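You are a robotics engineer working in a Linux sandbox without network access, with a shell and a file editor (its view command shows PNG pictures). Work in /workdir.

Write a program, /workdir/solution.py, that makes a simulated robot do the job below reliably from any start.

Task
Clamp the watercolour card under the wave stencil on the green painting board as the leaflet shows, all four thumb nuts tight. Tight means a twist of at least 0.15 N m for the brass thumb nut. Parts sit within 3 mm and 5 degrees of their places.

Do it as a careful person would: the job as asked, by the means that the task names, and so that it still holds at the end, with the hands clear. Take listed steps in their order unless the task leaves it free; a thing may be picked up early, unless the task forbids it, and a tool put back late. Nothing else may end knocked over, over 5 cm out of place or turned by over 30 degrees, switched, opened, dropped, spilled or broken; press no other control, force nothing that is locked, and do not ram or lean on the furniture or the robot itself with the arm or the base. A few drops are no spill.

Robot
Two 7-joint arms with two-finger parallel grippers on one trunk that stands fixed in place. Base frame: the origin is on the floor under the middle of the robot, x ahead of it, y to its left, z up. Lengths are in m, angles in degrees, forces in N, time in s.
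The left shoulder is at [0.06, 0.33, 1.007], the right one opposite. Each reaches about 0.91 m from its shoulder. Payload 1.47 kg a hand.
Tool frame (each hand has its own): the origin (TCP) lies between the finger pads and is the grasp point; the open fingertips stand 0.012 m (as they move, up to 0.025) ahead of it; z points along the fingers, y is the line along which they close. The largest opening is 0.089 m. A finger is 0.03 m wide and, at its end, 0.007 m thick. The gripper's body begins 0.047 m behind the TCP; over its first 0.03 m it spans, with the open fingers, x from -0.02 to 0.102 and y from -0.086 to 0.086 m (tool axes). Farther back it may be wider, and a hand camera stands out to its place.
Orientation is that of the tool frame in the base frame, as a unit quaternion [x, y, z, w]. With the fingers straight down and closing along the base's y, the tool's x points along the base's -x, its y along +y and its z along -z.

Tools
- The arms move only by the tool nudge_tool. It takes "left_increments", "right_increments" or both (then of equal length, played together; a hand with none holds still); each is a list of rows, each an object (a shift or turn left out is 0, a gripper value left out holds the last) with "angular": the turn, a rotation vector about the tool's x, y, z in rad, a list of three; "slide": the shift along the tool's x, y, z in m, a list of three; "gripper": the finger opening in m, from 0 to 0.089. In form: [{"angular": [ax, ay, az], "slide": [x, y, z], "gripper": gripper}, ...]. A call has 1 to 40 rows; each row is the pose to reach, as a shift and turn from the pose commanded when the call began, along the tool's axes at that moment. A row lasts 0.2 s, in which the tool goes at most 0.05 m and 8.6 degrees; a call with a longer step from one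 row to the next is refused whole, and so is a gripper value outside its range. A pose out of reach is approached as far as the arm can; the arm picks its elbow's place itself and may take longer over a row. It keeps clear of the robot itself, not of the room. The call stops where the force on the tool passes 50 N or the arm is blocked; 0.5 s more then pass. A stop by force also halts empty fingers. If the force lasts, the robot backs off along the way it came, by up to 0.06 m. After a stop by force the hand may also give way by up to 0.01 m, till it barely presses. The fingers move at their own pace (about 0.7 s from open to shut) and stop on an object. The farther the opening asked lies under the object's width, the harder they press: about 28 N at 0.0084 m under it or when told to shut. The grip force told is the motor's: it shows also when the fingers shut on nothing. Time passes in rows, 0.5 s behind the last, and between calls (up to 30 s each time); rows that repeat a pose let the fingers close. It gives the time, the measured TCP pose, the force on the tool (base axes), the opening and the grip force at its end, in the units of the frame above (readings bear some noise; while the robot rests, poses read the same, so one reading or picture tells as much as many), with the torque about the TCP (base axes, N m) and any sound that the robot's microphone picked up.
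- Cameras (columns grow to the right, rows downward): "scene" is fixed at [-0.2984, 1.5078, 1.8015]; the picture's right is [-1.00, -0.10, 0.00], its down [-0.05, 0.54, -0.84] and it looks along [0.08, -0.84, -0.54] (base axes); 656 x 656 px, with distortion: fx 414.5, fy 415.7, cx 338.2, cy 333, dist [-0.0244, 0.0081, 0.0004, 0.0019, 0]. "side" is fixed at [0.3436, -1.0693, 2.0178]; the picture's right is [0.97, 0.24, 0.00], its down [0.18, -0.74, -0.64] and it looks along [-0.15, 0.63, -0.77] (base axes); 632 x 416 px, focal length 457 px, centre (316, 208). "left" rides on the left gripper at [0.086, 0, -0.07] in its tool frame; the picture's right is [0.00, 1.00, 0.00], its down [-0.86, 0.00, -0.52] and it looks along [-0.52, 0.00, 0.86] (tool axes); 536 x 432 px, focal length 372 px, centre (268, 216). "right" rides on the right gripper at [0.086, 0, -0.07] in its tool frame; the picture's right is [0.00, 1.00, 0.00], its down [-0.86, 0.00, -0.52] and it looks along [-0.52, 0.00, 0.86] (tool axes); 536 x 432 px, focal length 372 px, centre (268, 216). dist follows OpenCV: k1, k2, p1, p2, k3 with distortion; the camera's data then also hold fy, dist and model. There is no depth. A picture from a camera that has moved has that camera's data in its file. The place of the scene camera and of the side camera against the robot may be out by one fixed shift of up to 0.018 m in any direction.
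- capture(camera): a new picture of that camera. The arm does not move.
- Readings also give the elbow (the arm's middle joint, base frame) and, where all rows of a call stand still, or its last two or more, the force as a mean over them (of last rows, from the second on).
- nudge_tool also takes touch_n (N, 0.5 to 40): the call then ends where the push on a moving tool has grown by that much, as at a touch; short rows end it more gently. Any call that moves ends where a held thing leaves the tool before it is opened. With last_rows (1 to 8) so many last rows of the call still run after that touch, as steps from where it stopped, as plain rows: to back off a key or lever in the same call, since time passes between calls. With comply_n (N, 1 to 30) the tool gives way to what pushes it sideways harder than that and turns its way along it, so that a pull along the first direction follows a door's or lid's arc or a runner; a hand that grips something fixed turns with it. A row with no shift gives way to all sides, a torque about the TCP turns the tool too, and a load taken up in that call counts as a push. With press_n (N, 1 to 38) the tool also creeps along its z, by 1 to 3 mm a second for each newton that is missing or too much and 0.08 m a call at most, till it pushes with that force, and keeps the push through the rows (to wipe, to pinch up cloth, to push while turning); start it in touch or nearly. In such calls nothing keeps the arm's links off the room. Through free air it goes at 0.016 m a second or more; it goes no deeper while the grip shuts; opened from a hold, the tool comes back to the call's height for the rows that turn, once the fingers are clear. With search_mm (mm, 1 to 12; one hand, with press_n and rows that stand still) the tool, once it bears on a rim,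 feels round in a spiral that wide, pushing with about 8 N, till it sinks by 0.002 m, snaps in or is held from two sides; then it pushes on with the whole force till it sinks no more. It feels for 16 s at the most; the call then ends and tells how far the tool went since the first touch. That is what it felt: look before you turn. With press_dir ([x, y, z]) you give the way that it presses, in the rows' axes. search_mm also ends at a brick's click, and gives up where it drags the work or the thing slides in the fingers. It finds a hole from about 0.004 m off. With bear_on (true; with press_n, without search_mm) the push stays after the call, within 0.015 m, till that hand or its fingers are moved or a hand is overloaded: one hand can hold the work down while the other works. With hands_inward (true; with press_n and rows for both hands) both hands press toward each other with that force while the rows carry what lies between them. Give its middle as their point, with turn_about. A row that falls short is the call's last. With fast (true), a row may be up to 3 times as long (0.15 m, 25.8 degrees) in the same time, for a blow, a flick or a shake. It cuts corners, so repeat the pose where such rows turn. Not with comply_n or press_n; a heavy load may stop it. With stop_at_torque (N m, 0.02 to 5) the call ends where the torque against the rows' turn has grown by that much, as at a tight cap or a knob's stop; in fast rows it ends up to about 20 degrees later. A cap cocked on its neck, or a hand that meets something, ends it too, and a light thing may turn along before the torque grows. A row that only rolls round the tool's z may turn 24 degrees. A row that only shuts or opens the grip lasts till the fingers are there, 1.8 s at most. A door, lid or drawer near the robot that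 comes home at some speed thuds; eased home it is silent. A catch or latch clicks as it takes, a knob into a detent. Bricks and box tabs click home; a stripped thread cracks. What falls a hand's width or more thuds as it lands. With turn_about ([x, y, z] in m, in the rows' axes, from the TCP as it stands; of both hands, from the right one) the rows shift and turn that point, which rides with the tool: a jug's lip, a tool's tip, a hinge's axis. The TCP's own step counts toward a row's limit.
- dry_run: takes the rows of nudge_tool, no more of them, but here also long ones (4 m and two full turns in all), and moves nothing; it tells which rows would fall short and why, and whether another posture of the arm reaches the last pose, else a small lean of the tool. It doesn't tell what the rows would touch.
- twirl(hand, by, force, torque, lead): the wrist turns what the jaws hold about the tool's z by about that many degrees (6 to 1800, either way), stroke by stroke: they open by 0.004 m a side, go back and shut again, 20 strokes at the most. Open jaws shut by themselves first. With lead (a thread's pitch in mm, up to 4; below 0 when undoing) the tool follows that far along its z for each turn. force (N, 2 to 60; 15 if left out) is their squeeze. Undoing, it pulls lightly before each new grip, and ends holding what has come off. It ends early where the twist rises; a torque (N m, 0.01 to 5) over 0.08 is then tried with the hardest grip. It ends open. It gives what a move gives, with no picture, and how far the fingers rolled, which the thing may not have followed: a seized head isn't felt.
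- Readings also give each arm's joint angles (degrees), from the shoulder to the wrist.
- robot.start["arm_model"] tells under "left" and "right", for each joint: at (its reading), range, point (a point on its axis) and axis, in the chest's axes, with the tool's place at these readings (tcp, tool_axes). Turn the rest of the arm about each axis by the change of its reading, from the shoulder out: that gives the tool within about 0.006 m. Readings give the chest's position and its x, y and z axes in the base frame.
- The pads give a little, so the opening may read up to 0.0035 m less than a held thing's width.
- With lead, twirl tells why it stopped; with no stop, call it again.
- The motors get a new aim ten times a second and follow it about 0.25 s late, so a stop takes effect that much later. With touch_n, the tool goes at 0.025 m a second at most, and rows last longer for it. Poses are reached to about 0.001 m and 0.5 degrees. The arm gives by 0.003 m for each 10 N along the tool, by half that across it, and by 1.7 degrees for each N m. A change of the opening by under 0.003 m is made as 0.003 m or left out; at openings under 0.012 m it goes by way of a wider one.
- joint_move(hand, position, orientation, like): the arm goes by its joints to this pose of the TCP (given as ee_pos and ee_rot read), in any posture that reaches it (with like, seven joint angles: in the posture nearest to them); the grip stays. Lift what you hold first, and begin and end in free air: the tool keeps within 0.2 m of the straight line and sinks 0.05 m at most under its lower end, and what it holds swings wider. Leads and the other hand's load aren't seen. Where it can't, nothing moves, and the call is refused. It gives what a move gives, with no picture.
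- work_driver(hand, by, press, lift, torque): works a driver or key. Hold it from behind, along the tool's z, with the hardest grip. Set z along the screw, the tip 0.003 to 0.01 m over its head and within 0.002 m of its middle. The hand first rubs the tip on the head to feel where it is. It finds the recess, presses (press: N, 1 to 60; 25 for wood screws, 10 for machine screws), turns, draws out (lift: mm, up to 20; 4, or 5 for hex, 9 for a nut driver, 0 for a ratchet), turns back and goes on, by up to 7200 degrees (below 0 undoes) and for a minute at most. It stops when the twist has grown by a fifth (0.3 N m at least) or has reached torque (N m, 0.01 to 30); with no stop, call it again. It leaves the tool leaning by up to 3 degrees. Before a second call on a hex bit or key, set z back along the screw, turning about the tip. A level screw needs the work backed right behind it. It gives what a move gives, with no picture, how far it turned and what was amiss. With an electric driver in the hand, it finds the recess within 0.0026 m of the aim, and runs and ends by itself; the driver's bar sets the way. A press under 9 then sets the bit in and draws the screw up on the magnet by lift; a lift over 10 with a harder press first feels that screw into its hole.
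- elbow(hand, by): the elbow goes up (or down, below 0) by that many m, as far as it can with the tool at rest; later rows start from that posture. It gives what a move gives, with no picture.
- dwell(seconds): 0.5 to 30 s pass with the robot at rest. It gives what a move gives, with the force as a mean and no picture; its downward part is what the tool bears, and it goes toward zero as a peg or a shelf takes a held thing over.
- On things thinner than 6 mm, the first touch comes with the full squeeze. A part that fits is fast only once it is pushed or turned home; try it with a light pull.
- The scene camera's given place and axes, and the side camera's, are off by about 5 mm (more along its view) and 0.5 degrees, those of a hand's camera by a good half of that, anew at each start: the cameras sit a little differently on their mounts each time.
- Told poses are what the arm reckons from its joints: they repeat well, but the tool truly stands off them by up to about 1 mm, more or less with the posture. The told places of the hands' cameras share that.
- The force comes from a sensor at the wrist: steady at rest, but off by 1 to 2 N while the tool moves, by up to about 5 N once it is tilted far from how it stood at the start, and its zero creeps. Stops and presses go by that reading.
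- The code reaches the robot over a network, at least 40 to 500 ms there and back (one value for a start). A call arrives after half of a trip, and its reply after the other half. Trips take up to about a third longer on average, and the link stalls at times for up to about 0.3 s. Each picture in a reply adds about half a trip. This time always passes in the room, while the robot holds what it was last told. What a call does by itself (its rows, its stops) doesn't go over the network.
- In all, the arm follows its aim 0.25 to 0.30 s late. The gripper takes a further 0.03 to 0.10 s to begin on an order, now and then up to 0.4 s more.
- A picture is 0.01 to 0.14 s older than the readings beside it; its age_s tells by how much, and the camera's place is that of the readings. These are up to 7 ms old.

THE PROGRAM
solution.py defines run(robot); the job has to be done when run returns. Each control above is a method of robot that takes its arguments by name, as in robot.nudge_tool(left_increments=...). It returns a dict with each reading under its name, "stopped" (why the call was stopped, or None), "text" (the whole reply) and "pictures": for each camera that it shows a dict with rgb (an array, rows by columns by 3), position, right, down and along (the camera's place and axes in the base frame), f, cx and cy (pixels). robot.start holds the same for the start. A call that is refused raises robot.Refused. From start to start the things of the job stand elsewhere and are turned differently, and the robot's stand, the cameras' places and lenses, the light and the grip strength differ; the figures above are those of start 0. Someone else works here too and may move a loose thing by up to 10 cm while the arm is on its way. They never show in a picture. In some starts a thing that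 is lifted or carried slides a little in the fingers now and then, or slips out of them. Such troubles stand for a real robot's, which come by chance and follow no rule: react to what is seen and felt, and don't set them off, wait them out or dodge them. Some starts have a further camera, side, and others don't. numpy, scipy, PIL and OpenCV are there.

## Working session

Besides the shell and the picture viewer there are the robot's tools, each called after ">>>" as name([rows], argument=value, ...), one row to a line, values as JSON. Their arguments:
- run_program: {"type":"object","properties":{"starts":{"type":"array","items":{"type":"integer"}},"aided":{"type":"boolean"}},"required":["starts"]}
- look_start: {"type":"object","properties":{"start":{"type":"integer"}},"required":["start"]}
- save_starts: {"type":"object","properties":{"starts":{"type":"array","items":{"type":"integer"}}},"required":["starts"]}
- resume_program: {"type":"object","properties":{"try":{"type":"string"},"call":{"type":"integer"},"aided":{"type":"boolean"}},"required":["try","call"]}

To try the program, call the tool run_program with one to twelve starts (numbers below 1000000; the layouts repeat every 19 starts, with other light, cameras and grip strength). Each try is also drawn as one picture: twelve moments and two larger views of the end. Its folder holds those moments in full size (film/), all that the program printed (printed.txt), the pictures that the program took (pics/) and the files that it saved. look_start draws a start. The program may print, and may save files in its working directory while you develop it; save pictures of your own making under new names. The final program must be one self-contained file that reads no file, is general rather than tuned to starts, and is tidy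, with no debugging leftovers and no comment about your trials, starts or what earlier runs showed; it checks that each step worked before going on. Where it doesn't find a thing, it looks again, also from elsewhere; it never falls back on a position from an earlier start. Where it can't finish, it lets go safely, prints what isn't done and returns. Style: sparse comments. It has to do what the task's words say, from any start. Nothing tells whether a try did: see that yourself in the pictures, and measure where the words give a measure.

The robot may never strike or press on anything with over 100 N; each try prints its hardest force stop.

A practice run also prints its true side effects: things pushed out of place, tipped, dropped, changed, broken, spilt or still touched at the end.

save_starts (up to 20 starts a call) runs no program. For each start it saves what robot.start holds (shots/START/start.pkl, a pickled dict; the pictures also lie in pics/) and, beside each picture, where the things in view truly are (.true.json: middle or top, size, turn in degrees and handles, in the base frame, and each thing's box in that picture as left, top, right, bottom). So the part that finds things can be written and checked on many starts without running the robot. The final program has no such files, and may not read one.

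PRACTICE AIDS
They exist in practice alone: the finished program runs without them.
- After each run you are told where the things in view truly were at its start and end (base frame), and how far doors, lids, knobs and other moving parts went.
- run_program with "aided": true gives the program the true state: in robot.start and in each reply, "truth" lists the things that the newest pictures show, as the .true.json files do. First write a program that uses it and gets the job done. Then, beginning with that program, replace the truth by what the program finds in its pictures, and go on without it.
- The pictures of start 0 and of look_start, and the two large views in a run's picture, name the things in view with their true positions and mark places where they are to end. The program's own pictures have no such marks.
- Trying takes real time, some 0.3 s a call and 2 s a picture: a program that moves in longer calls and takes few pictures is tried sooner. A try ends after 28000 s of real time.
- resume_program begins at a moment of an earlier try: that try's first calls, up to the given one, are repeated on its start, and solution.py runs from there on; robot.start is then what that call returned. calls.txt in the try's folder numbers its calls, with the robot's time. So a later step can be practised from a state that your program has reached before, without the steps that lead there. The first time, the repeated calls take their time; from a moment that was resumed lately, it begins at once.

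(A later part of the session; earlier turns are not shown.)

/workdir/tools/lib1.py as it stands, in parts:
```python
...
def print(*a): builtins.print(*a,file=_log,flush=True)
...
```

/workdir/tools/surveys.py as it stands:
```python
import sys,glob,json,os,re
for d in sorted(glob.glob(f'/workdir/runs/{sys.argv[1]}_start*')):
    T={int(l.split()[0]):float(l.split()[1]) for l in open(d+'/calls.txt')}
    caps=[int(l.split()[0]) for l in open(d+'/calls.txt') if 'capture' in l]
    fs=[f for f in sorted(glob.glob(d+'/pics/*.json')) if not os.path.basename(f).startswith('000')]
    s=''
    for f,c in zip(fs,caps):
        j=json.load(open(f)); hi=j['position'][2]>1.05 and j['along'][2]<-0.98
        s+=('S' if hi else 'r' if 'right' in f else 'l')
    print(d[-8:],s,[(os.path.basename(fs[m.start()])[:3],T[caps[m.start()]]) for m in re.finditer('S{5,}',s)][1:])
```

>>> run_program(starts=[163,164,165,166,167,168,169,170,171,172,173,174])

```text
start 163: the program ran to its end; ended at 1618 s after 437 calls; force stops 0; side effects: none; picture: runs/052_start163/film.png
truly, at the start (base frame, m): green painting board middle [0.647, 0.122, 0.759], turned 90.0 degrees; stiff watercolour card middle [0.687, 0.366, 0.806], turned -172.0 degrees; wave stencil middle [0.566, 0.349, 0.767], turned -82.0 degrees; clamp bar middle [0.481, -0.119, 0.745], turned 174.0 degrees; clamp bar middle [0.631, -0.09, 0.753], turned -63.0 degrees; brass thumb nut middle [0.563, -0.229, 0.747], turned -25.0 degrees; brass thumb nut middle [0.658, -0.234, 0.747], turned 99.0 degrees; brass thumb nut middle [0.566, -0.171, 0.755], turned 118.0 degrees; brass thumb nut middle [0.746, -0.059, 0.747], turned -21.0 degrees; clamp board middle [0.609, -0.117, 0.744], turned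 -90.0 degrees; stencil rest middle [0.594, 0.353, 0.754], turned -82.0 degrees; large blue pan middle [0.697, -0.332, 0.748], turned -88.0 degrees
truly, at the end (base frame, m): green painting board middle [0.649, 0.123, 0.759], turned 89.0 degrees; stiff watercolour card middle [0.649, 0.122, 0.757], turned -91.0 degrees; wave stencil middle [0.649, 0.124, 0.769], turned -91.0 degrees; clamp bar middle [0.65, 0.19, 0.765], turned 89.0 degrees; clamp bar middle [0.649, 0.055, 0.765], turned -91.0 degrees; brass thumb nut middle [0.596, 0.055, 0.777], turned 59.0 degrees; brass thumb nut middle [0.702, 0.19, 0.777], turned -169.0 degrees; brass thumb nut middle [0.7, 0.054, 0.777], turned 94.0 degrees; brass thumb nut middle [0.598, 0.191, 0.777], turned 82.0 degrees; stencil rest middle [0.594, 0.353, 0.754], turned -82.0 degrees; large green pan middle [0.697, -0.452, 0.748], turned -84.0 degrees

start 164: the program ran to its end; ended at 1822 s after 598 calls; force stops 0; side effects: none; picture: runs/052_start164/film.png
truly, at the start (base frame, m): green painting board middle [0.642, 0.032, 0.759], turned -85.0 degrees; stiff watercolour card middle [0.711, 0.255, 0.806], turned 175.0 degrees; wave stencil middle [0.59, 0.265, 0.767], turned -95.0 degrees; clamp bar middle [0.481, -0.135, 0.751], turned 99.0 degrees; clamp bar middle [0.652, -0.118, 0.751], turned 105.0 degrees; brass thumb nut middle [0.634, -0.225, 0.755], turned -177.0 degrees; brass thumb nut middle [0.623, -0.295, 0.755], turned -101.0 degrees; brass thumb nut middle [0.514, -0.333, 0.747], turned 22.0 degrees; brass thumb nut middle [0.75, -0.24, 0.747], turned 55.0 degrees; clamp board middle [0.6, -0.215, 0.744], turned -90.0 degrees; stencil rest middle [0.618, 0.263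, 0.754], turned -95.0 degrees; large blue pan middle [0.697, -0.432, 0.748], turned -88.0 degrees; large red pan middle [0.697, -0.492, 0.748], turned -94.0 degrees; large pink pan middle [0.77, -0.432, 0.748], turned -84.0 degrees; large green pan middle [0.697, -0.552, 0.748], turned -84.0 degrees; large black pan middle [0.77, -0.492, 0.748], turned -87.0 degrees
truly, at the end (base frame, m): green painting board middle [0.635, 0.023, 0.759], turned -88.0 degrees; stiff watercolour card middle [0.635, 0.023, 0.757], turned -88.0 degrees; wave stencil middle [0.635, 0.024, 0.769], turned -87.0 degrees; clamp bar middle [0.633, 0.091, 0.765], turned 92.0 degrees; clamp bar middle [0.638, -0.044, 0.765], turned 93.0 degrees; brass thumb nut middle [0.684, 0.093, 0.777], turned -73.0 degrees; brass thumb nut middle [0.585, -0.047, 0.777], turned -72.0 degrees; brass thumb nut middle [0.689, -0.043, 0.777], turned 115.0 degrees; brass thumb nut middle [0.58, 0.089, 0.777], turned -131.0 degrees; large red pan middle [0.697, -0.492, 0.748], turned -94.0 degrees; large green pan middle [0.697, -0.552, 0.748], turned -84.0 degrees

start 165: the program ran to its end; ended at 1457 s after 428 calls; force stops 0; side effects: none; picture: runs/052_start165/film.png
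truly, at the start (base frame, m): green painting board middle [0.531, -0.005, 0.759], turned -76.0 degrees; stiff watercolour card middle [0.694, 0.225, 0.806], turned -180.0 degrees; wave stencil middle [0.572, 0.225, 0.767], turned -90.0 degrees; clamp bar middle [0.592, -0.177, 0.753], turned -61.0 degrees; clamp bar middle [0.481, -0.252, 0.751], turned 84.0 degrees; brass thumb nut middle [0.641, -0.333, 0.755], turned 69.0 degrees; brass thumb nut middle [0.558, -0.375, 0.747], turned 169.0 degrees; brass thumb nut middle [0.633, -0.384, 0.747], turned -121.0 degrees; brass thumb nut middle [0.714, -0.301, 0.747], turned 102.0 degrees; stencil rest middle [0.6, 0.225, 0.754], turned -90.0 degrees; clamp board middle [0.6, -0.265, 0.744], turned -90.0 degrees
truly, at the end (base frame, m): green painting board middle [0.532, -0.008, 0.759], turned -76.0 degrees; stiff watercolour card middle [0.532, -0.008, 0.757], turned -76.0 degrees; wave stencil middle [0.532, -0.008, 0.769], turned -76.0 degrees; clamp bar middle [0.516, 0.059, 0.765], turned 104.0 degrees; clamp bar middle [0.549, -0.073, 0.765], turned 104.0 degrees; brass thumb nut middle [0.498, -0.086, 0.777], turned 97.0 degrees; brass thumb nut middle [0.599, -0.061, 0.777], turned -130.0 degrees; brass thumb nut middle [0.566, 0.071, 0.777], turned -65.0 degrees; brass thumb nut middle [0.465, 0.046, 0.777], turned -79.0 degrees; large blue pan middle [0.697, -0.482, 0.748], turned -88.0 degrees; large red pan middle [0.697, -0.542, 0.748], turned -94.0 degrees

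start 166: the program ran to its end; ended at 1359 s after 385 calls; force stops 0; side effects: none; picture: runs/052_start166/film.png
truly, at the start (base frame, m): green painting board middle [0.654, 0.038, 0.759], turned -96.0 degrees; stiff watercolour card middle [0.701, 0.276, 0.806], turned -179.0 degrees; wave stencil middle [0.579, 0.275, 0.767], turned -89.0 degrees; clamp bar middle [0.595, -0.177, 0.753], turned -93.0 degrees; clamp bar middle [0.501, -0.283, 0.753], turned -159.0 degrees; brass thumb nut middle [0.594, -0.328, 0.755], turned 126.0 degrees; brass thumb nut middle [0.59, -0.109, 0.747], turned 0.0 degrees; brass thumb nut middle [0.621, -0.276, 0.755], turned 60.0 degrees; brass thumb nut middle [0.691, -0.276, 0.751], turned 2.0 degrees; clamp board middle [0.591, -0.243, 0.744], turned -93.0 degrees; stencil rest middle [0.607, 0.275, 0.754], turned -89.0 degrees
truly, at the end (base frame, m): green painting board middle [0.655, 0.038, 0.759], turned -96.0 degrees; stiff watercolour card middle [0.656, 0.038, 0.757], turned -96.0 degrees; wave stencil middle [0.656, 0.038, 0.769], turned -96.0 degrees; clamp bar middle [0.649, -0.029, 0.765], turned -95.0 degrees; clamp bar middle [0.663, 0.105, 0.765], turned -96.0 degrees; brass thumb nut middle [0.7, -0.035, 0.777], turned 153.0 degrees; brass thumb nut middle [0.714, 0.1, 0.777], turned 108.0 degrees; brass thumb nut middle [0.597, -0.024, 0.777], turned 88.0 degrees; brass thumb nut middle [0.611, 0.111, 0.777], turned 157.0 degrees; large red pan middle [0.697, -0.492, 0.748], turned -94.0 degrees; large green pan middle [0.697, -0.552, 0.748], turned -84.0 degrees

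start 167: the program ran to its end; ended at 1391 s after 414 calls; force stops 0; side effects: none; picture: runs/052_start167/film.png
truly, at the start (base frame, m): green painting board middle [0.652, 0.026, 0.759], turned -85.0 degrees; stiff watercolour card middle [0.703, 0.252, 0.806], turned 173.0 degrees; wave stencil middle [0.582, 0.267, 0.767], turned -97.0 degrees; clamp bar middle [0.641, -0.33, 0.745], turned 93.0 degrees; clamp bar middle [0.494, -0.166, 0.751], turned 151.0 degrees; brass thumb nut middle [0.624, -0.268, 0.755], turned 74.0 degrees; brass thumb nut middle [0.665, -0.192, 0.755], turned 128.0 degrees; brass thumb nut middle [0.613, -0.119, 0.752], turned 1.0 degrees; brass thumb nut middle [0.739, -0.163, 0.747], turned -138.0 degrees; stencil rest middle [0.61, 0.263, 0.754], turned -97.0 degrees; clamp board middle [0.6, -0.215, 0.744], turned -90.0 degrees
truly, at the end (base frame, m): green painting board middle [0.643, 0.019, 0.759], turned -84.0 degrees; stiff watercolour card middle [0.643, 0.019, 0.757], turned -84.0 degrees; wave stencil middle [0.642, 0.018, 0.769], turned -84.0 degrees; clamp bar middle [0.636, 0.087, 0.765], turned 96.0 degrees; clamp bar middle [0.65, -0.05, 0.765], turned -84.0 degrees; brass thumb nut middle [0.701, -0.044, 0.777], turned 87.0 degrees; brass thumb nut middle [0.598, -0.054, 0.777], turned 154.0 degrees; brass thumb nut middle [0.585, 0.081, 0.777], turned 72.0 degrees; brass thumb nut middle [0.688, 0.091, 0.777], turned -36.0 degrees; large red pan middle [0.697, -0.492, 0.748], turned -94.0 degrees; large green pan middle [0.697, -0.552, 0.748], turned -84.0 degrees

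start 168: the program ran to its end; ended at 1420 s after 399 calls; force stops 0; side effects: none; picture: runs/052_start168/film.png
truly, at the start (base frame, m): green painting board middle [0.539, 0.029, 0.759], turned 5.0 degrees; stiff watercolour card middle [0.706, 0.261, 0.806], turned -180.0 degrees; wave stencil middle [0.584, 0.261, 0.767], turned -90.0 degrees; clamp bar middle [0.55, -0.209, 0.753], turned 2.0 degrees; clamp bar middle [0.668, -0.212, 0.753], turned -97.0 degrees; brass thumb nut middle [0.483, -0.17, 0.747], turned 131.0 degrees; brass thumb nut middle [0.616, -0.28, 0.755], turned 58.0 degrees; brass thumb nut middle [0.487, -0.234, 0.747], turned -100.0 degrees; brass thumb nut middle [0.706, -0.095, 0.747], turned 17.0 degrees; stencil rest middle [0.612, 0.261, 0.754], turned -90.0 degrees; clamp board middle [0.614, -0.223, 0.744], turned -88.0 degrees
truly, at the end (base frame, m): green painting board middle [0.539, 0.027, 0.759], turned 5.0 degrees; stiff watercolour card middle [0.54, 0.027, 0.757], turned 5.0 degrees; wave stencil middle [0.539, 0.026, 0.769], turned 5.0 degrees; clamp bar middle [0.607, 0.032, 0.765], turned 5.0 degrees; clamp bar middle [0.471, 0.022, 0.765], turned -175.0 degrees; brass thumb nut middle [0.475, -0.03, 0.777], turned 148.0 degrees; brass thumb nut middle [0.611, -0.02, 0.777], turned 94.0 degrees; brass thumb nut middle [0.467, 0.073, 0.777], turned -81.0 degrees; brass thumb nut middle [0.603, 0.084, 0.777], turned 59.0 degrees; large red pan middle [0.697, -0.492, 0.748], turned -94.0 degrees; large green pan middle [0.697, -0.552, 0.748], turned -84.0 degrees

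start 169: the program ran to its end; ended at 1522 s after 457 calls; force stops 0; side effects: none; picture: runs/052_start169/film.png
truly, at the start (base frame, m): green painting board middle [0.662, 0.095, 0.759], turned 95.0 degrees; stiff watercolour card middle [0.717, 0.314, 0.806], turned -178.0 degrees; wave stencil middle [0.595, 0.311, 0.767], turned -88.0 degrees; clamp bar middle [0.538, -0.08, 0.749], turned -84.0 degrees; clamp bar middle [0.67, -0.263, 0.753], turned -84.0 degrees; brass thumb nut middle [0.553, -0.154, 0.755], turned -31.0 degrees; brass thumb nut middle [0.664, -0.202, 0.755], turned -159.0 degrees; brass thumb nut middle [0.486, -0.156, 0.747], turned -83.0 degrees; brass thumb nut middle [0.761, -0.198, 0.747], turned 98.0 degrees; clamp board middle [0.618, -0.178, 0.744], turned -90.0 degrees; large blue pan middle [0.697, -0.382, 0.748], turned -88.0 degrees; large red pan middle [0.697, -0.442, 0.748], turned -94.0 degrees; large pink pan middle [0.77, -0.382, 0.748], turned -84.0 degrees; large black pan middle [0.77, -0.442, 0.748], turned -87.0 degrees; large green pan middle [0.697, -0.502, 0.748], turned -84.0 degrees; large yellow pan middle [0.77, -0.502, 0.748], turned -97.0 degrees
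truly, at the end (base frame, m): green painting board middle [0.643, 0.107, 0.759], turned 95.0 degrees; stiff watercolour card middle [0.643, 0.107, 0.757], turned -85.0 degrees; wave stencil middle [0.642, 0.108, 0.769], turned -85.0 degrees; clamp bar middle [0.638, 0.175, 0.765], turned -86.0 degrees; clamp bar middle [0.648, 0.04, 0.765], turned -85.0 degrees; brass thumb nut middle [0.597, 0.035, 0.777], turned 125.0 degrees; brass thumb nut middle [0.689, 0.179, 0.777], turned -17.0 degrees; brass thumb nut middle [0.7, 0.043, 0.777], turned -59.0 degrees; brass thumb nut middle [0.586, 0.17, 0.777], turned -139.0 degrees; large green pan middle [0.697, -0.502, 0.748], turned -84.0 degrees; large red pan middle [0.697, -0.442, 0.748], turned -94.0 degrees

start 170: the program ran to its end; ended at 1547 s after 434 calls; force stops 0; side effects: none; picture: runs/052_start170/film.png
truly, at the start (base frame, m): green painting board middle [0.647, -0.022, 0.759], turned -94.0 degrees; stiff watercolour card middle [0.688, 0.204, 0.806], turned 168.0 degrees; wave stencil middle [0.569, 0.229, 0.767], turned -102.0 degrees; clamp bar middle [0.552, -0.15, 0.745], turned 90.0 degrees; clamp bar middle [0.512, -0.325, 0.753], turned 94.0 degrees; brass thumb nut middle [0.627, -0.365, 0.751], turned 21.0 degrees; brass thumb nut middle [0.593, -0.213, 0.755], turned 155.0 degrees; brass thumb nut middle [0.502, -0.195, 0.755], turned -178.0 degrees; brass thumb nut middle [0.755, -0.366, 0.747], turned 148.0 degrees; clamp board middle [0.595, -0.267, 0.744], turned -90.0 degrees; stencil rest middle [0.596, 0.223, 0.754], turned -102.0 degrees
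truly, at the end (base frame, m): green painting board middle [0.648, -0.023, 0.759], turned -93.0 degrees; stiff watercolour card middle [0.648, -0.023, 0.757], turned -93.0 degrees; wave stencil middle [0.647, -0.023, 0.769], turned -93.0 degrees; clamp bar middle [0.652, 0.045, 0.765], turned 87.0 degrees; clamp bar middle [0.644, -0.091, 0.765], turned 87.0 degrees; brass thumb nut middle [0.599, 0.047, 0.777], turned -72.0 degrees; brass thumb nut middle [0.592, -0.088, 0.777], turned -43.0 degrees; brass thumb nut middle [0.696, -0.094, 0.777], turned -164.0 degrees; brass thumb nut middle [0.703, 0.042, 0.777], turned -149.0 degrees; large blue pan middle [0.697, -0.482, 0.748], turned -88.0 degrees; large red pan middle [0.697, -0.542, 0.748], turned -94.0 degrees

start 171: the program ran to its end; ended at 1651 s after 536 calls; force stops 0; side effects: none; picture: runs/052_start171/film.png
truly, at the start (base frame, m): green painting board middle [0.647, 0.035, 0.759], turned -91.0 degrees; stiff watercolour card middle [0.689, 0.255, 0.806], turned 173.0 degrees; wave stencil middle [0.568, 0.27, 0.767], turned -97.0 degrees; clamp bar middle [0.535, -0.102, 0.745], turned -79.0 degrees; clamp bar middle [0.591, -0.182, 0.753], turned -96.0 degrees; brass thumb nut middle [0.595, -0.322, 0.755], turned -127.0 degrees; brass thumb nut middle [0.502, -0.26, 0.751], turned 144.0 degrees; brass thumb nut middle [0.65, -0.331, 0.755], turned 99.0 degrees; brass thumb nut middle [0.709, -0.264, 0.751], turned -112.0 degrees; clamp board middle [0.608, -0.25, 0.744], turned -101.0 degrees; stencil rest middle [0.596, 0.267, 0.754], turned -97.0 degrees
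truly, at the end (base frame, m): green painting board middle [0.646, 0.034, 0.759], turned -90.0 degrees; stiff watercolour card middle [0.646, 0.034, 0.757], turned -91.0 degrees; wave stencil middle [0.647, 0.034, 0.769], turned -91.0 degrees; clamp bar middle [0.646, -0.034, 0.765], turned -91.0 degrees; clamp bar middle [0.647, 0.102, 0.765], turned 89.0 degrees; brass thumb nut middle [0.698, -0.034, 0.777], turned 55.0 degrees; brass thumb nut middle [0.595, 0.103, 0.777], turned 153.0 degrees; brass thumb nut middle [0.594, -0.033, 0.777], turned -94.0 degrees; brass thumb nut middle [0.699, 0.102, 0.777], turned 3.0 degrees; large red pan middle [0.697, -0.492, 0.748], turned -94.0 degrees; large green pan middle [0.697, -0.552, 0.748], turned -84.0 degrees

start 172: the program ran to its end; ended at 1356 s after 373 calls; force stops 0; side effects: none; picture: runs/052_start172/film.png
truly, at the start (base frame, m): green painting board middle [0.62, -0.065, 0.759], turned 9.0 degrees; stiff watercolour card middle [0.711, 0.171, 0.806], turned -178.0 degrees; wave stencil middle [0.589, 0.167, 0.767], turned -88.0 degrees; clamp bar middle [0.561, -0.259, 0.753], turned -85.0 degrees; clamp bar middle [0.621, -0.304, 0.753], turned -88.0 degrees; brass thumb nut middle [0.486, -0.312, 0.747], turned 2.0 degrees; brass thumb nut middle [0.522, -0.374, 0.751], turned 157.0 degrees; brass thumb nut middle [0.577, -0.376, 0.755], turned 140.0 degrees; brass thumb nut middle [0.774, -0.376, 0.747], turned -58.0 degrees; stencil rest middle [0.617, 0.168, 0.754], turned -88.0 degrees; clamp board middle [0.622, -0.318, 0.744], turned -88.0 degrees; large blue pan middle [0.697, -0.532, 0.748], turned -88.0 degrees
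truly, at the end (base frame, m): green painting board middle [0.621, -0.065, 0.759], turned 9.0 degrees; stiff watercolour card middle [0.621, -0.065, 0.757], turned 9.0 degrees; wave stencil middle [0.62, -0.065, 0.769], turned -171.0 degrees; clamp bar middle [0.554, -0.075, 0.765], turned -171.0 degrees; clamp bar middle [0.689, -0.054, 0.765], turned -171.0 degrees; brass thumb nut middle [0.561, -0.127, 0.777], turned 44.0 degrees; brass thumb nut middle [0.68, -0.003, 0.777], turned 138.0 degrees; brass thumb nut middle [0.546, -0.024, 0.777], turned 167.0 degrees; brass thumb nut middle [0.696, -0.106, 0.777], turned -29.0 degrees; clamp board middle [0.622, -0.318, 0.744], turned -88.0 degrees; large blue pan middle [0.697, -0.532, 0.748], turned -88.0 degrees

start 173: the program ran to its end; ended at 1410 s after 378 calls; force stops 0; side effects: none; picture: runs/052_start173/film.png
truly, at the start (base frame, m): green painting board middle [0.544, -0.026, 0.759], turned -52.0 degrees; stiff watercolour card middle [0.694, 0.225, 0.806], turned -180.0 degrees; wave stencil middle [0.572, 0.225, 0.767], turned -90.0 degrees; clamp bar middle [0.6, -0.199, 0.753], turned -90.0 degrees; clamp bar middle [0.634, -0.245, 0.753], turned 81.0 degrees; brass thumb nut middle [0.668, -0.38, 0.747], turned -89.0 degrees; brass thumb nut middle [0.509, -0.279, 0.755], turned -146.0 degrees; brass thumb nut middle [0.511, -0.364, 0.749], turned -72.0 degrees; brass thumb nut middle [0.827, -0.263, 0.747], turned -34.0 degrees; clamp board middle [0.6, -0.265, 0.744], turned -90.0 degrees; stencil rest middle [0.6, 0.225, 0.754], turned -90.0 degrees; large blue pan middle [0.697, -0.482, 0.748], turned -88.0 degrees; large red pan middle [0.697, -0.542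, 0.748], turned -94.0 degrees
truly, at the end (base frame, m): green painting board middle [0.544, -0.028, 0.759], turned -52.0 degrees; stiff watercolour card middle [0.544, -0.028, 0.757], turned -52.0 degrees; wave stencil middle [0.543, -0.028, 0.769], turned -52.0 degrees; clamp bar middle [0.502, 0.025, 0.765], turned 128.0 degrees; clamp bar middle [0.585, -0.081, 0.765], turned 128.0 degrees; brass thumb nut middle [0.545, -0.114, 0.777], turned -30.0 degrees; brass thumb nut middle [0.627, -0.05, 0.777], turned -128.0 degrees; brass thumb nut middle [0.543, 0.057, 0.777], turned -158.0 degrees; brass thumb nut middle [0.461, -0.006, 0.777], turned -73.0 degrees; large blue pan middle [0.697, -0.482, 0.748], turned -88.0 degrees; large red pan middle [0.697, -0.542, 0.748], turned -94.0 degrees

start 174: the program ran to its end; ended at 1717 s after 549 calls; force stops 0; side effects: none; picture: runs/052_start174/film.png
truly, at the start (base frame, m): green painting board middle [0.674, 0.096, 0.759], turned -10.0 degrees; stiff watercolour card middle [0.744, 0.325, 0.806], turned -180.0 degrees; wave stencil middle [0.622, 0.325, 0.767], turned -90.0 degrees; clamp bar middle [0.679, -0.125, 0.753], turned -102.0 degrees; clamp bar middle [0.668, -0.176, 0.753], turned -102.0 degrees; brass thumb nut middle [0.712, -0.272, 0.755], turned -59.0 degrees; brass thumb nut middle [0.534, -0.268, 0.747], turned 12.0 degrees; brass thumb nut middle [0.564, -0.166, 0.749], turned 147.0 degrees; brass thumb nut middle [0.73, -0.056, 0.747], turned 74.0 degrees; stencil rest middle [0.65, 0.325, 0.754], turned -90.0 degrees; clamp board middle [0.665, -0.189, 0.744], turned -102.0 degrees
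truly, at the end (base frame, m): green painting board middle [0.64, 0.101, 0.759], turned -7.0 degrees; stiff watercolour card middle [0.64, 0.101, 0.757], turned -7.0 degrees; wave stencil middle [0.64, 0.1, 0.769], turned -7.0 degrees; clamp bar middle [0.707, 0.091, 0.765], turned 172.0 degrees; clamp bar middle [0.573, 0.109, 0.765], turned -8.0 degrees; brass thumb nut middle [0.579, 0.16, 0.777], turned 43.0 degrees; brass thumb nut middle [0.701, 0.041, 0.777], turned 108.0 degrees; brass thumb nut middle [0.714, 0.144, 0.777], turned 134.0 degrees; brass thumb nut middle [0.566, 0.057, 0.777], turned -125.0 degrees
```

View /workdir/runs/052_start172/film.png

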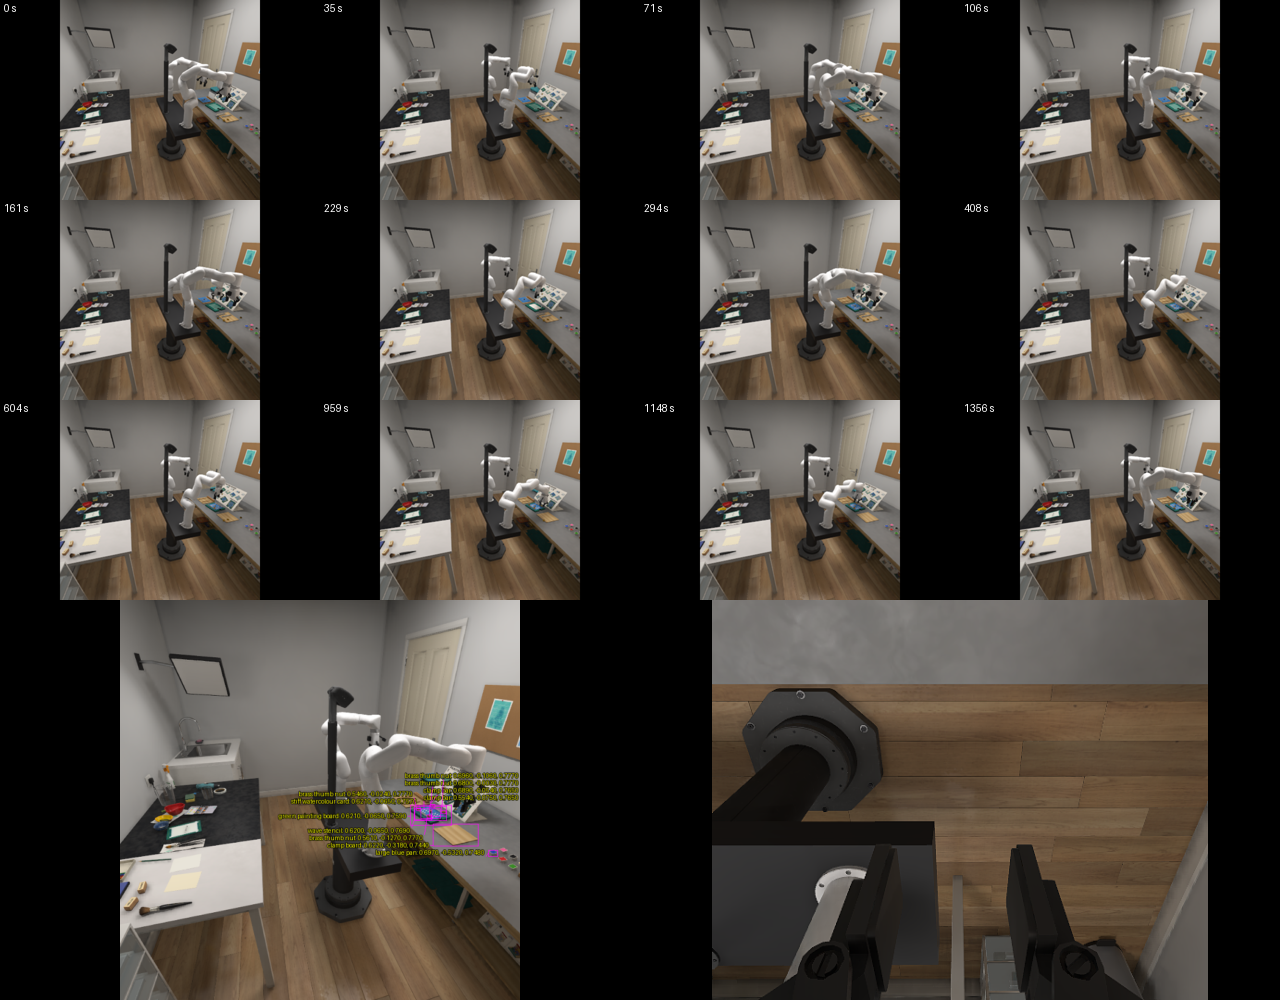

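```bash
cd /workdir && for d in runs/052_*; do echo -n "$(basename $d): $(wc -c < $d/printed.txt) bytes printed; "; done; echo; python3 tools/surveys.py 052; grep -n "^STENCIL\|^BOARD\|^BAR\|^CARD" -A1 src/vision.py | cut -c1-170; grep -n "def seat_pose" -A22 src/plan.py; ls view | grep -i leaf
```

```text
052_start163: 0 bytes printed; 052_start164: 0 bytes printed; 052_start165: 0 bytes printed; 052_start166: 0 bytes printed; 052_start167: 0 bytes printed; 052_start168: 0 bytes printed; 052_start169: 0 bytes printed; 052_start170: 0 bytes printed; 052_start171: 0 bytes printed; 052_start172: 0 bytes printed; 052_start173: 0 bytes printed; 052_start174: 0 bytes printed; 
start163 SSSSSSSSSrrrlllllllllllllrrrrrrrllllllllrrrrrrllllrrllllllll []
start164 SSSSSSSSSrrrlllllllllllrrSSSSSSSSSrrrrrllllSSSSSSSSSrrSSSSSSSSSrSSSSSSSSSlllllrrrrrrrrrrrllllrrrrrrll [('173', 297.9), ('269', 492.6), ('315', 588.8), ('362', 687.5)]
start165 SSSSSSSSSrrrlllllrrllllrrrrrSSSSSSSSSrrrrrrrrrrrrrrrrrrrrrrrrrrrll [('201', 366.9)]
start166 SSSSSSSSSrrrlllllllllllrrrrrrrrrrrrrrrrrrllllrrrrrrrrll []
start167 SSSSSSSSSrrrlllllllllllllrrrrrrrrrrrrrrrrrrrllllrrrrrrrrrrll []
start168 SSSSSSSSSrrrllllSSSSSSSSSllllllllrrrrrrrrrrrrrrrrrrrrrrrrrlrl [('107', 190.9)]
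start169 SSSSSSSSSrrrlllllllllllllrrrrrrlrrllllllllrrrrrrllllrrllllllll []
start170 SSSSSSSSSrrrlllllrrllllrrrrrrrrrrrrrrSSSSSSSSSrrrrrrllllrrrrrrrrll [('270', 665.0)]
start171 SSSSSSSSSrrrllllllllSSSSSSSSSllllrrrrrrrrrSSSSSSSSSrrrrrrSSSSSSSSSrrrrrrllllrrrrrrrrrll [('151', 252.2), ('278', 502.9), ('369', 797.6)]
start172 SSSSSSSSSrrrlllllrrllllrrrrrrrrrrrrrrrrrrrrrrrrrrrrrrr []
start173 SSSSSSSSSrrrlllllrrllllrrrrrrrrrrrrrrrrrrrrrrrrrrrrrlr []
start174 SSSSSSSSSrrrlllllllllllllllllSSSSSSSSSllllrrrrlrrrllllrrllllrrllllrrrrrrrllll [('224', 405.5)]
157:BAR_HOLES = np.array(patch([0], (-0.052, 0.052), 0))
158-STUD_TOP = 0.038
--
160:BOARD = Shape((0.19, 0.2, 0.018), green, patch((-0.082, 0.082), (-0.07, 0, 0.07), 0.018), (0, 90))
161:BOARD.rim(0.018, 1, (16, 16)).solid()
162-for stud in STUDS:
--
173:CARD = Shape((0.108, 0.14, 0.002), neutral, patch((-0.04, 0, 0.04), (-0.05, 0, 0.05), 0.002))
174:CARD.rim(0.002, 1, (16, 16)).solid()
175-
--
181:STENCIL = Shape((0.158, 0.152, 0.002), blue, patch((-0.055, 0.055), (-0.068, -0.03, 0.03, 0.068), 0.002))
182:STENCIL.rim(0.002, 1, (14, 14)).holes(STUDS, 0.00365, 0.002, 1, 12)
183:STENCIL.solid().solid((0.016, 0.016, 0.022), rounded=True)
184-
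185:BAR = Shape((0.0178, 0.143, 0.01), neutral, patch([0], np.linspace(-0.04, 0.04, 5), 0.01))
186:BAR.rim(0.01, 1, (5, 14)).rim(0, -1, (3, 8)).solid()
187:BAR.holes(BAR_HOLES, 0.0038, 0.01, 1, 12).holes(BAR_HOLES, 0.0038, 0, -1, 12)
188-
88:def seat_pose(scene, arm, held, seat, spare=0.0):
89-    """The tool pose that puts the held part on its seat with some reach to spare, or None."""
90-    goal = scene.on_board(seat)
91-    if held.shape is NUT:
92-        R = tool_down(bearing(goal.p - arm.shoulder) - 25)
93-        square = held.R[2, 2] < -np.cos(np.radians(9)) and stud_distance(arm, goal.p) < STUD_REACH + 0.006 - spare
94-        return (goal.p - R @ held.p, R) if square else None
95-    width = GRIPS[held.shape][1]
96-    hand = hand_points(width, width + 0.012)
97-    poses = [tool_for(held, way) for way in (goal, goal.turned(turn(UP, 180)))]
98-    for p, R in sorted(poses, key=lambda pose: angle(arm.R.T @ pose[1]) - 3000 * min(arm.slack(*pose), 0.06)):
99-        if R[2, 2] < -0.75 and arm.slack(p + 0.04 * UP, R) > 0.005 + 2 * spare and reaches(arm, p, R, 0.04 * UP):
100-            if scene.clearance(hand_at(p + 0.003 * UP, R, hand)) > 0.001 + spare / 4:
101-                return p, R
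102-    return None
103-
104-
105-def plan_grasp(scene, arms, part, seat=None, avoid=(), skip=None):
106-    """The cheapest grasp with room for the hand; given a seat, one that can also put the part there."""
107-    places, turns, costs = grip_poses(part, seat is not None)
108-    width, options = GRIPS[part.shape][1], []
109-    tips = np.array(patch((-0.015, 0.015), (-width / 2, width / 2), fingertip(width)))
110-    clear = scene.clearance(hand_at(places, turns, tips), skip or part) > 0.0012
```

```bash
cd /workdir && cat tools/mont.py; ls runs/052_start172/pics | grep png | tr '\n' ' ' | cut -c1-900; sed -n 176,181p src/vision.py
```

```text
import sys,glob,os
from PIL import Image,ImageDraw
# mont.py out run:call:before:after ...
rows=[]
for a in sys.argv[2:]:
    d,c,b,n=a.split(':'); fs=[f for f in sorted(glob.glob(f'/workdir/runs/{d}/pics/*.png')) if not os.path.basename(f).startswith('000')]
    i=[k for k,f in enumerate(fs) if os.path.basename(f).startswith(c)][0]
    rows.append((d,fs[i-int(b):i]+fs[i+9:i+9+int(n)]))
W,H=300,242
im=Image.new('RGB',(W*max(len(r[1]) for r in rows),H*len(rows)))
for y,(d,fs) in enumerate(rows):
    for x,f in enumerate(fs):
        t=Image.open(f).resize((W,H)); ImageDraw.Draw(t).text((3,3),d[-3:]+' '+os.path.basename(f),fill='red'); im.paste(t,(x*W,y*H))
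im.save(sys.argv[1])
000_left.png 000_right.png 000_scene.png 000_side.png 012_right.png 016_right.png 020_right.png 023_right.png 027_right.png 035_left.png 038_left.png 042_left.png 045_left.png 055_right.png 059_right.png 065_right.png 075_left.png 080_left.png 086_left.png 092_left.png 104_left.png 125_right.png 130_right.png 139_left.png 145_left.png 148_left.png 161_left.png 170_right.png 176_right.png 179_right.png 191_right.png 196_right.png 201_right.png 206_right.png 218_right.png 223_right.png 228_right.png 232_right.png 253_right.png 258_right.png 263_right.png 267_right.png 287_right.png 292_right.png 298_right.png 302_right.png 321_right.png 328_right.png 332_right.png 337_right.png 351_right.png 356_right.png 361_right.png 381_right.png 386_right.png 395_right.png 406_right.png 415_right.png 
STANDING_CARD = Shape((0.14, 0.002, 0.108), pale, patch((-0.05, 0, 0.05), [0], 0.108)).solid()
for side in (-1, 1):
    STANDING_CARD.line((-0.07, side * 0.0012, 0.108), (0.07, side * 0.0012, 0.108), (UP, side * Y), 20)
    STANDING_CARD.line((side * 0.07, 0, 0.02), (side * 0.07, 0, 0.108), (Y, -Y), 14)

STENCIL = Shape((0.158, 0.152, 0.002), blue, patch((-0.055, 0.055), (-0.068, -0.03, 0.03, 0.068), 0.002))
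```

```bash
cd /workdir && python3 - <<'EOF'
from PIL import Image
fs=['runs/052_start172/pics/161_left.png','runs/052_start172/pics/361_right.png','runs/052_start172/pics/020_right.png','runs/052_start172/pics/045_left.png','runs/052_start172/pics/055_right.png','runs/052_start172/pics/042_left.png']
im=Image.new('RGB',(536*3,432*2))
for i,f in enumerate(fs): im.paste(Image.open(f).resize((536,432)),(i%3*536,i//3*432))
im.save('view/sym.png')
EOF
ls view | head -50 | tr '\n' ' '
```

```text
a.png b.png b0.png b1.png cal.pkl e.png layouts.png m046.png sym.png t1.txt 
```

View /workdir/view/sym.png

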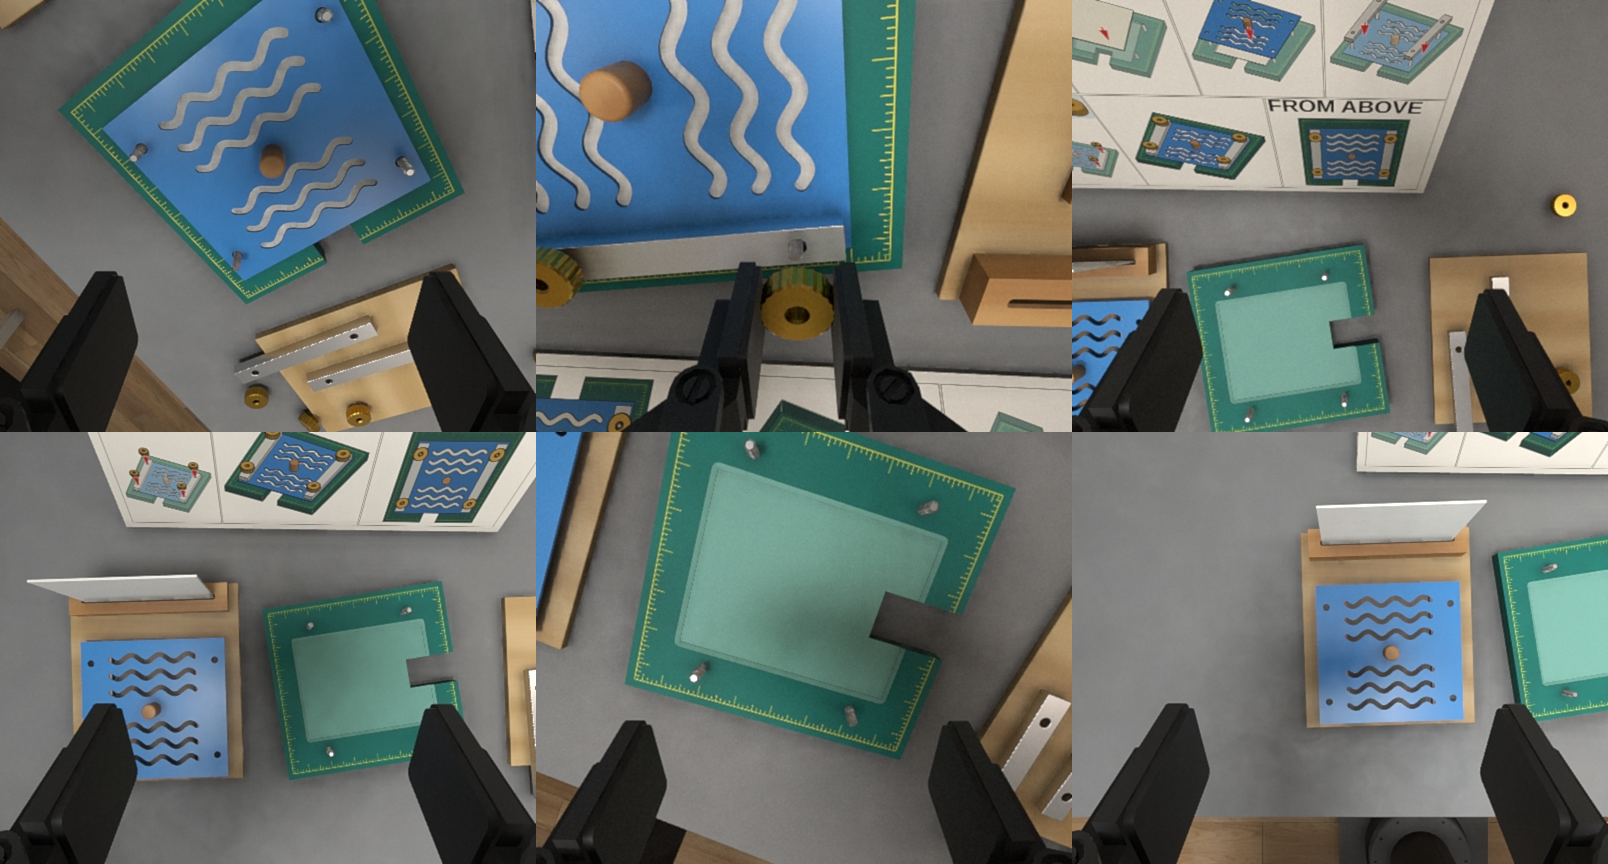

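```bash
cd /workdir && python3 - <<'EOF'
import cv2,numpy as np
im=cv2.imread('runs/052_start172/pics/042_left.png')
b,g,r=[im[...,i].astype(int) for i in range(3)]
m=((b-r>45)&(b>g+15)).astype(np.uint8)
n,l,s,_=cv2.connectedComponentsWithStats(m); k=1+np.argmax(s[1:,4])
h=cv2.convexHull(np.argwhere(l==k)[:,::-1].astype(np.int32)); q=cv2.approxPolyDP(h,6,True)[:,0].astype(np.float32)
print(q)
q=q[np.argsort(np.arctan2(*(q-q.mean(0)).T[::-1]))]
H=cv2.getPerspectiveTransform(q,np.float32([[0,0],[473,0],[473,455],[0,455]]))
w=cv2.warpPerspective(im,H,(474,456),flags=cv2.INTER_CUBIC); f=w[::-1,::-1]
cv2.imwrite('view/sym2.png',np.hstack([w,f,(w/2+f/2).astype(np.uint8)]))
EOF
python3 tools/mont.py view/m052.png 052_start164:173:3:2 052_start164:269:3:2 052_start164:315:3:2 052_start164:362:3:2 052_start165:201:3:2 052_start168:107:3:2
python3 tools/mont.py view/m052b.png 052_start170:270:3:2 052_start171:151:3:2 052_start171:278:3:2 052_start171:369:3:2 052_start174:224:3:2
```

```text
[[391. 285.]
 [249. 290.]
 [244. 155.]
 [385. 149.]]
```

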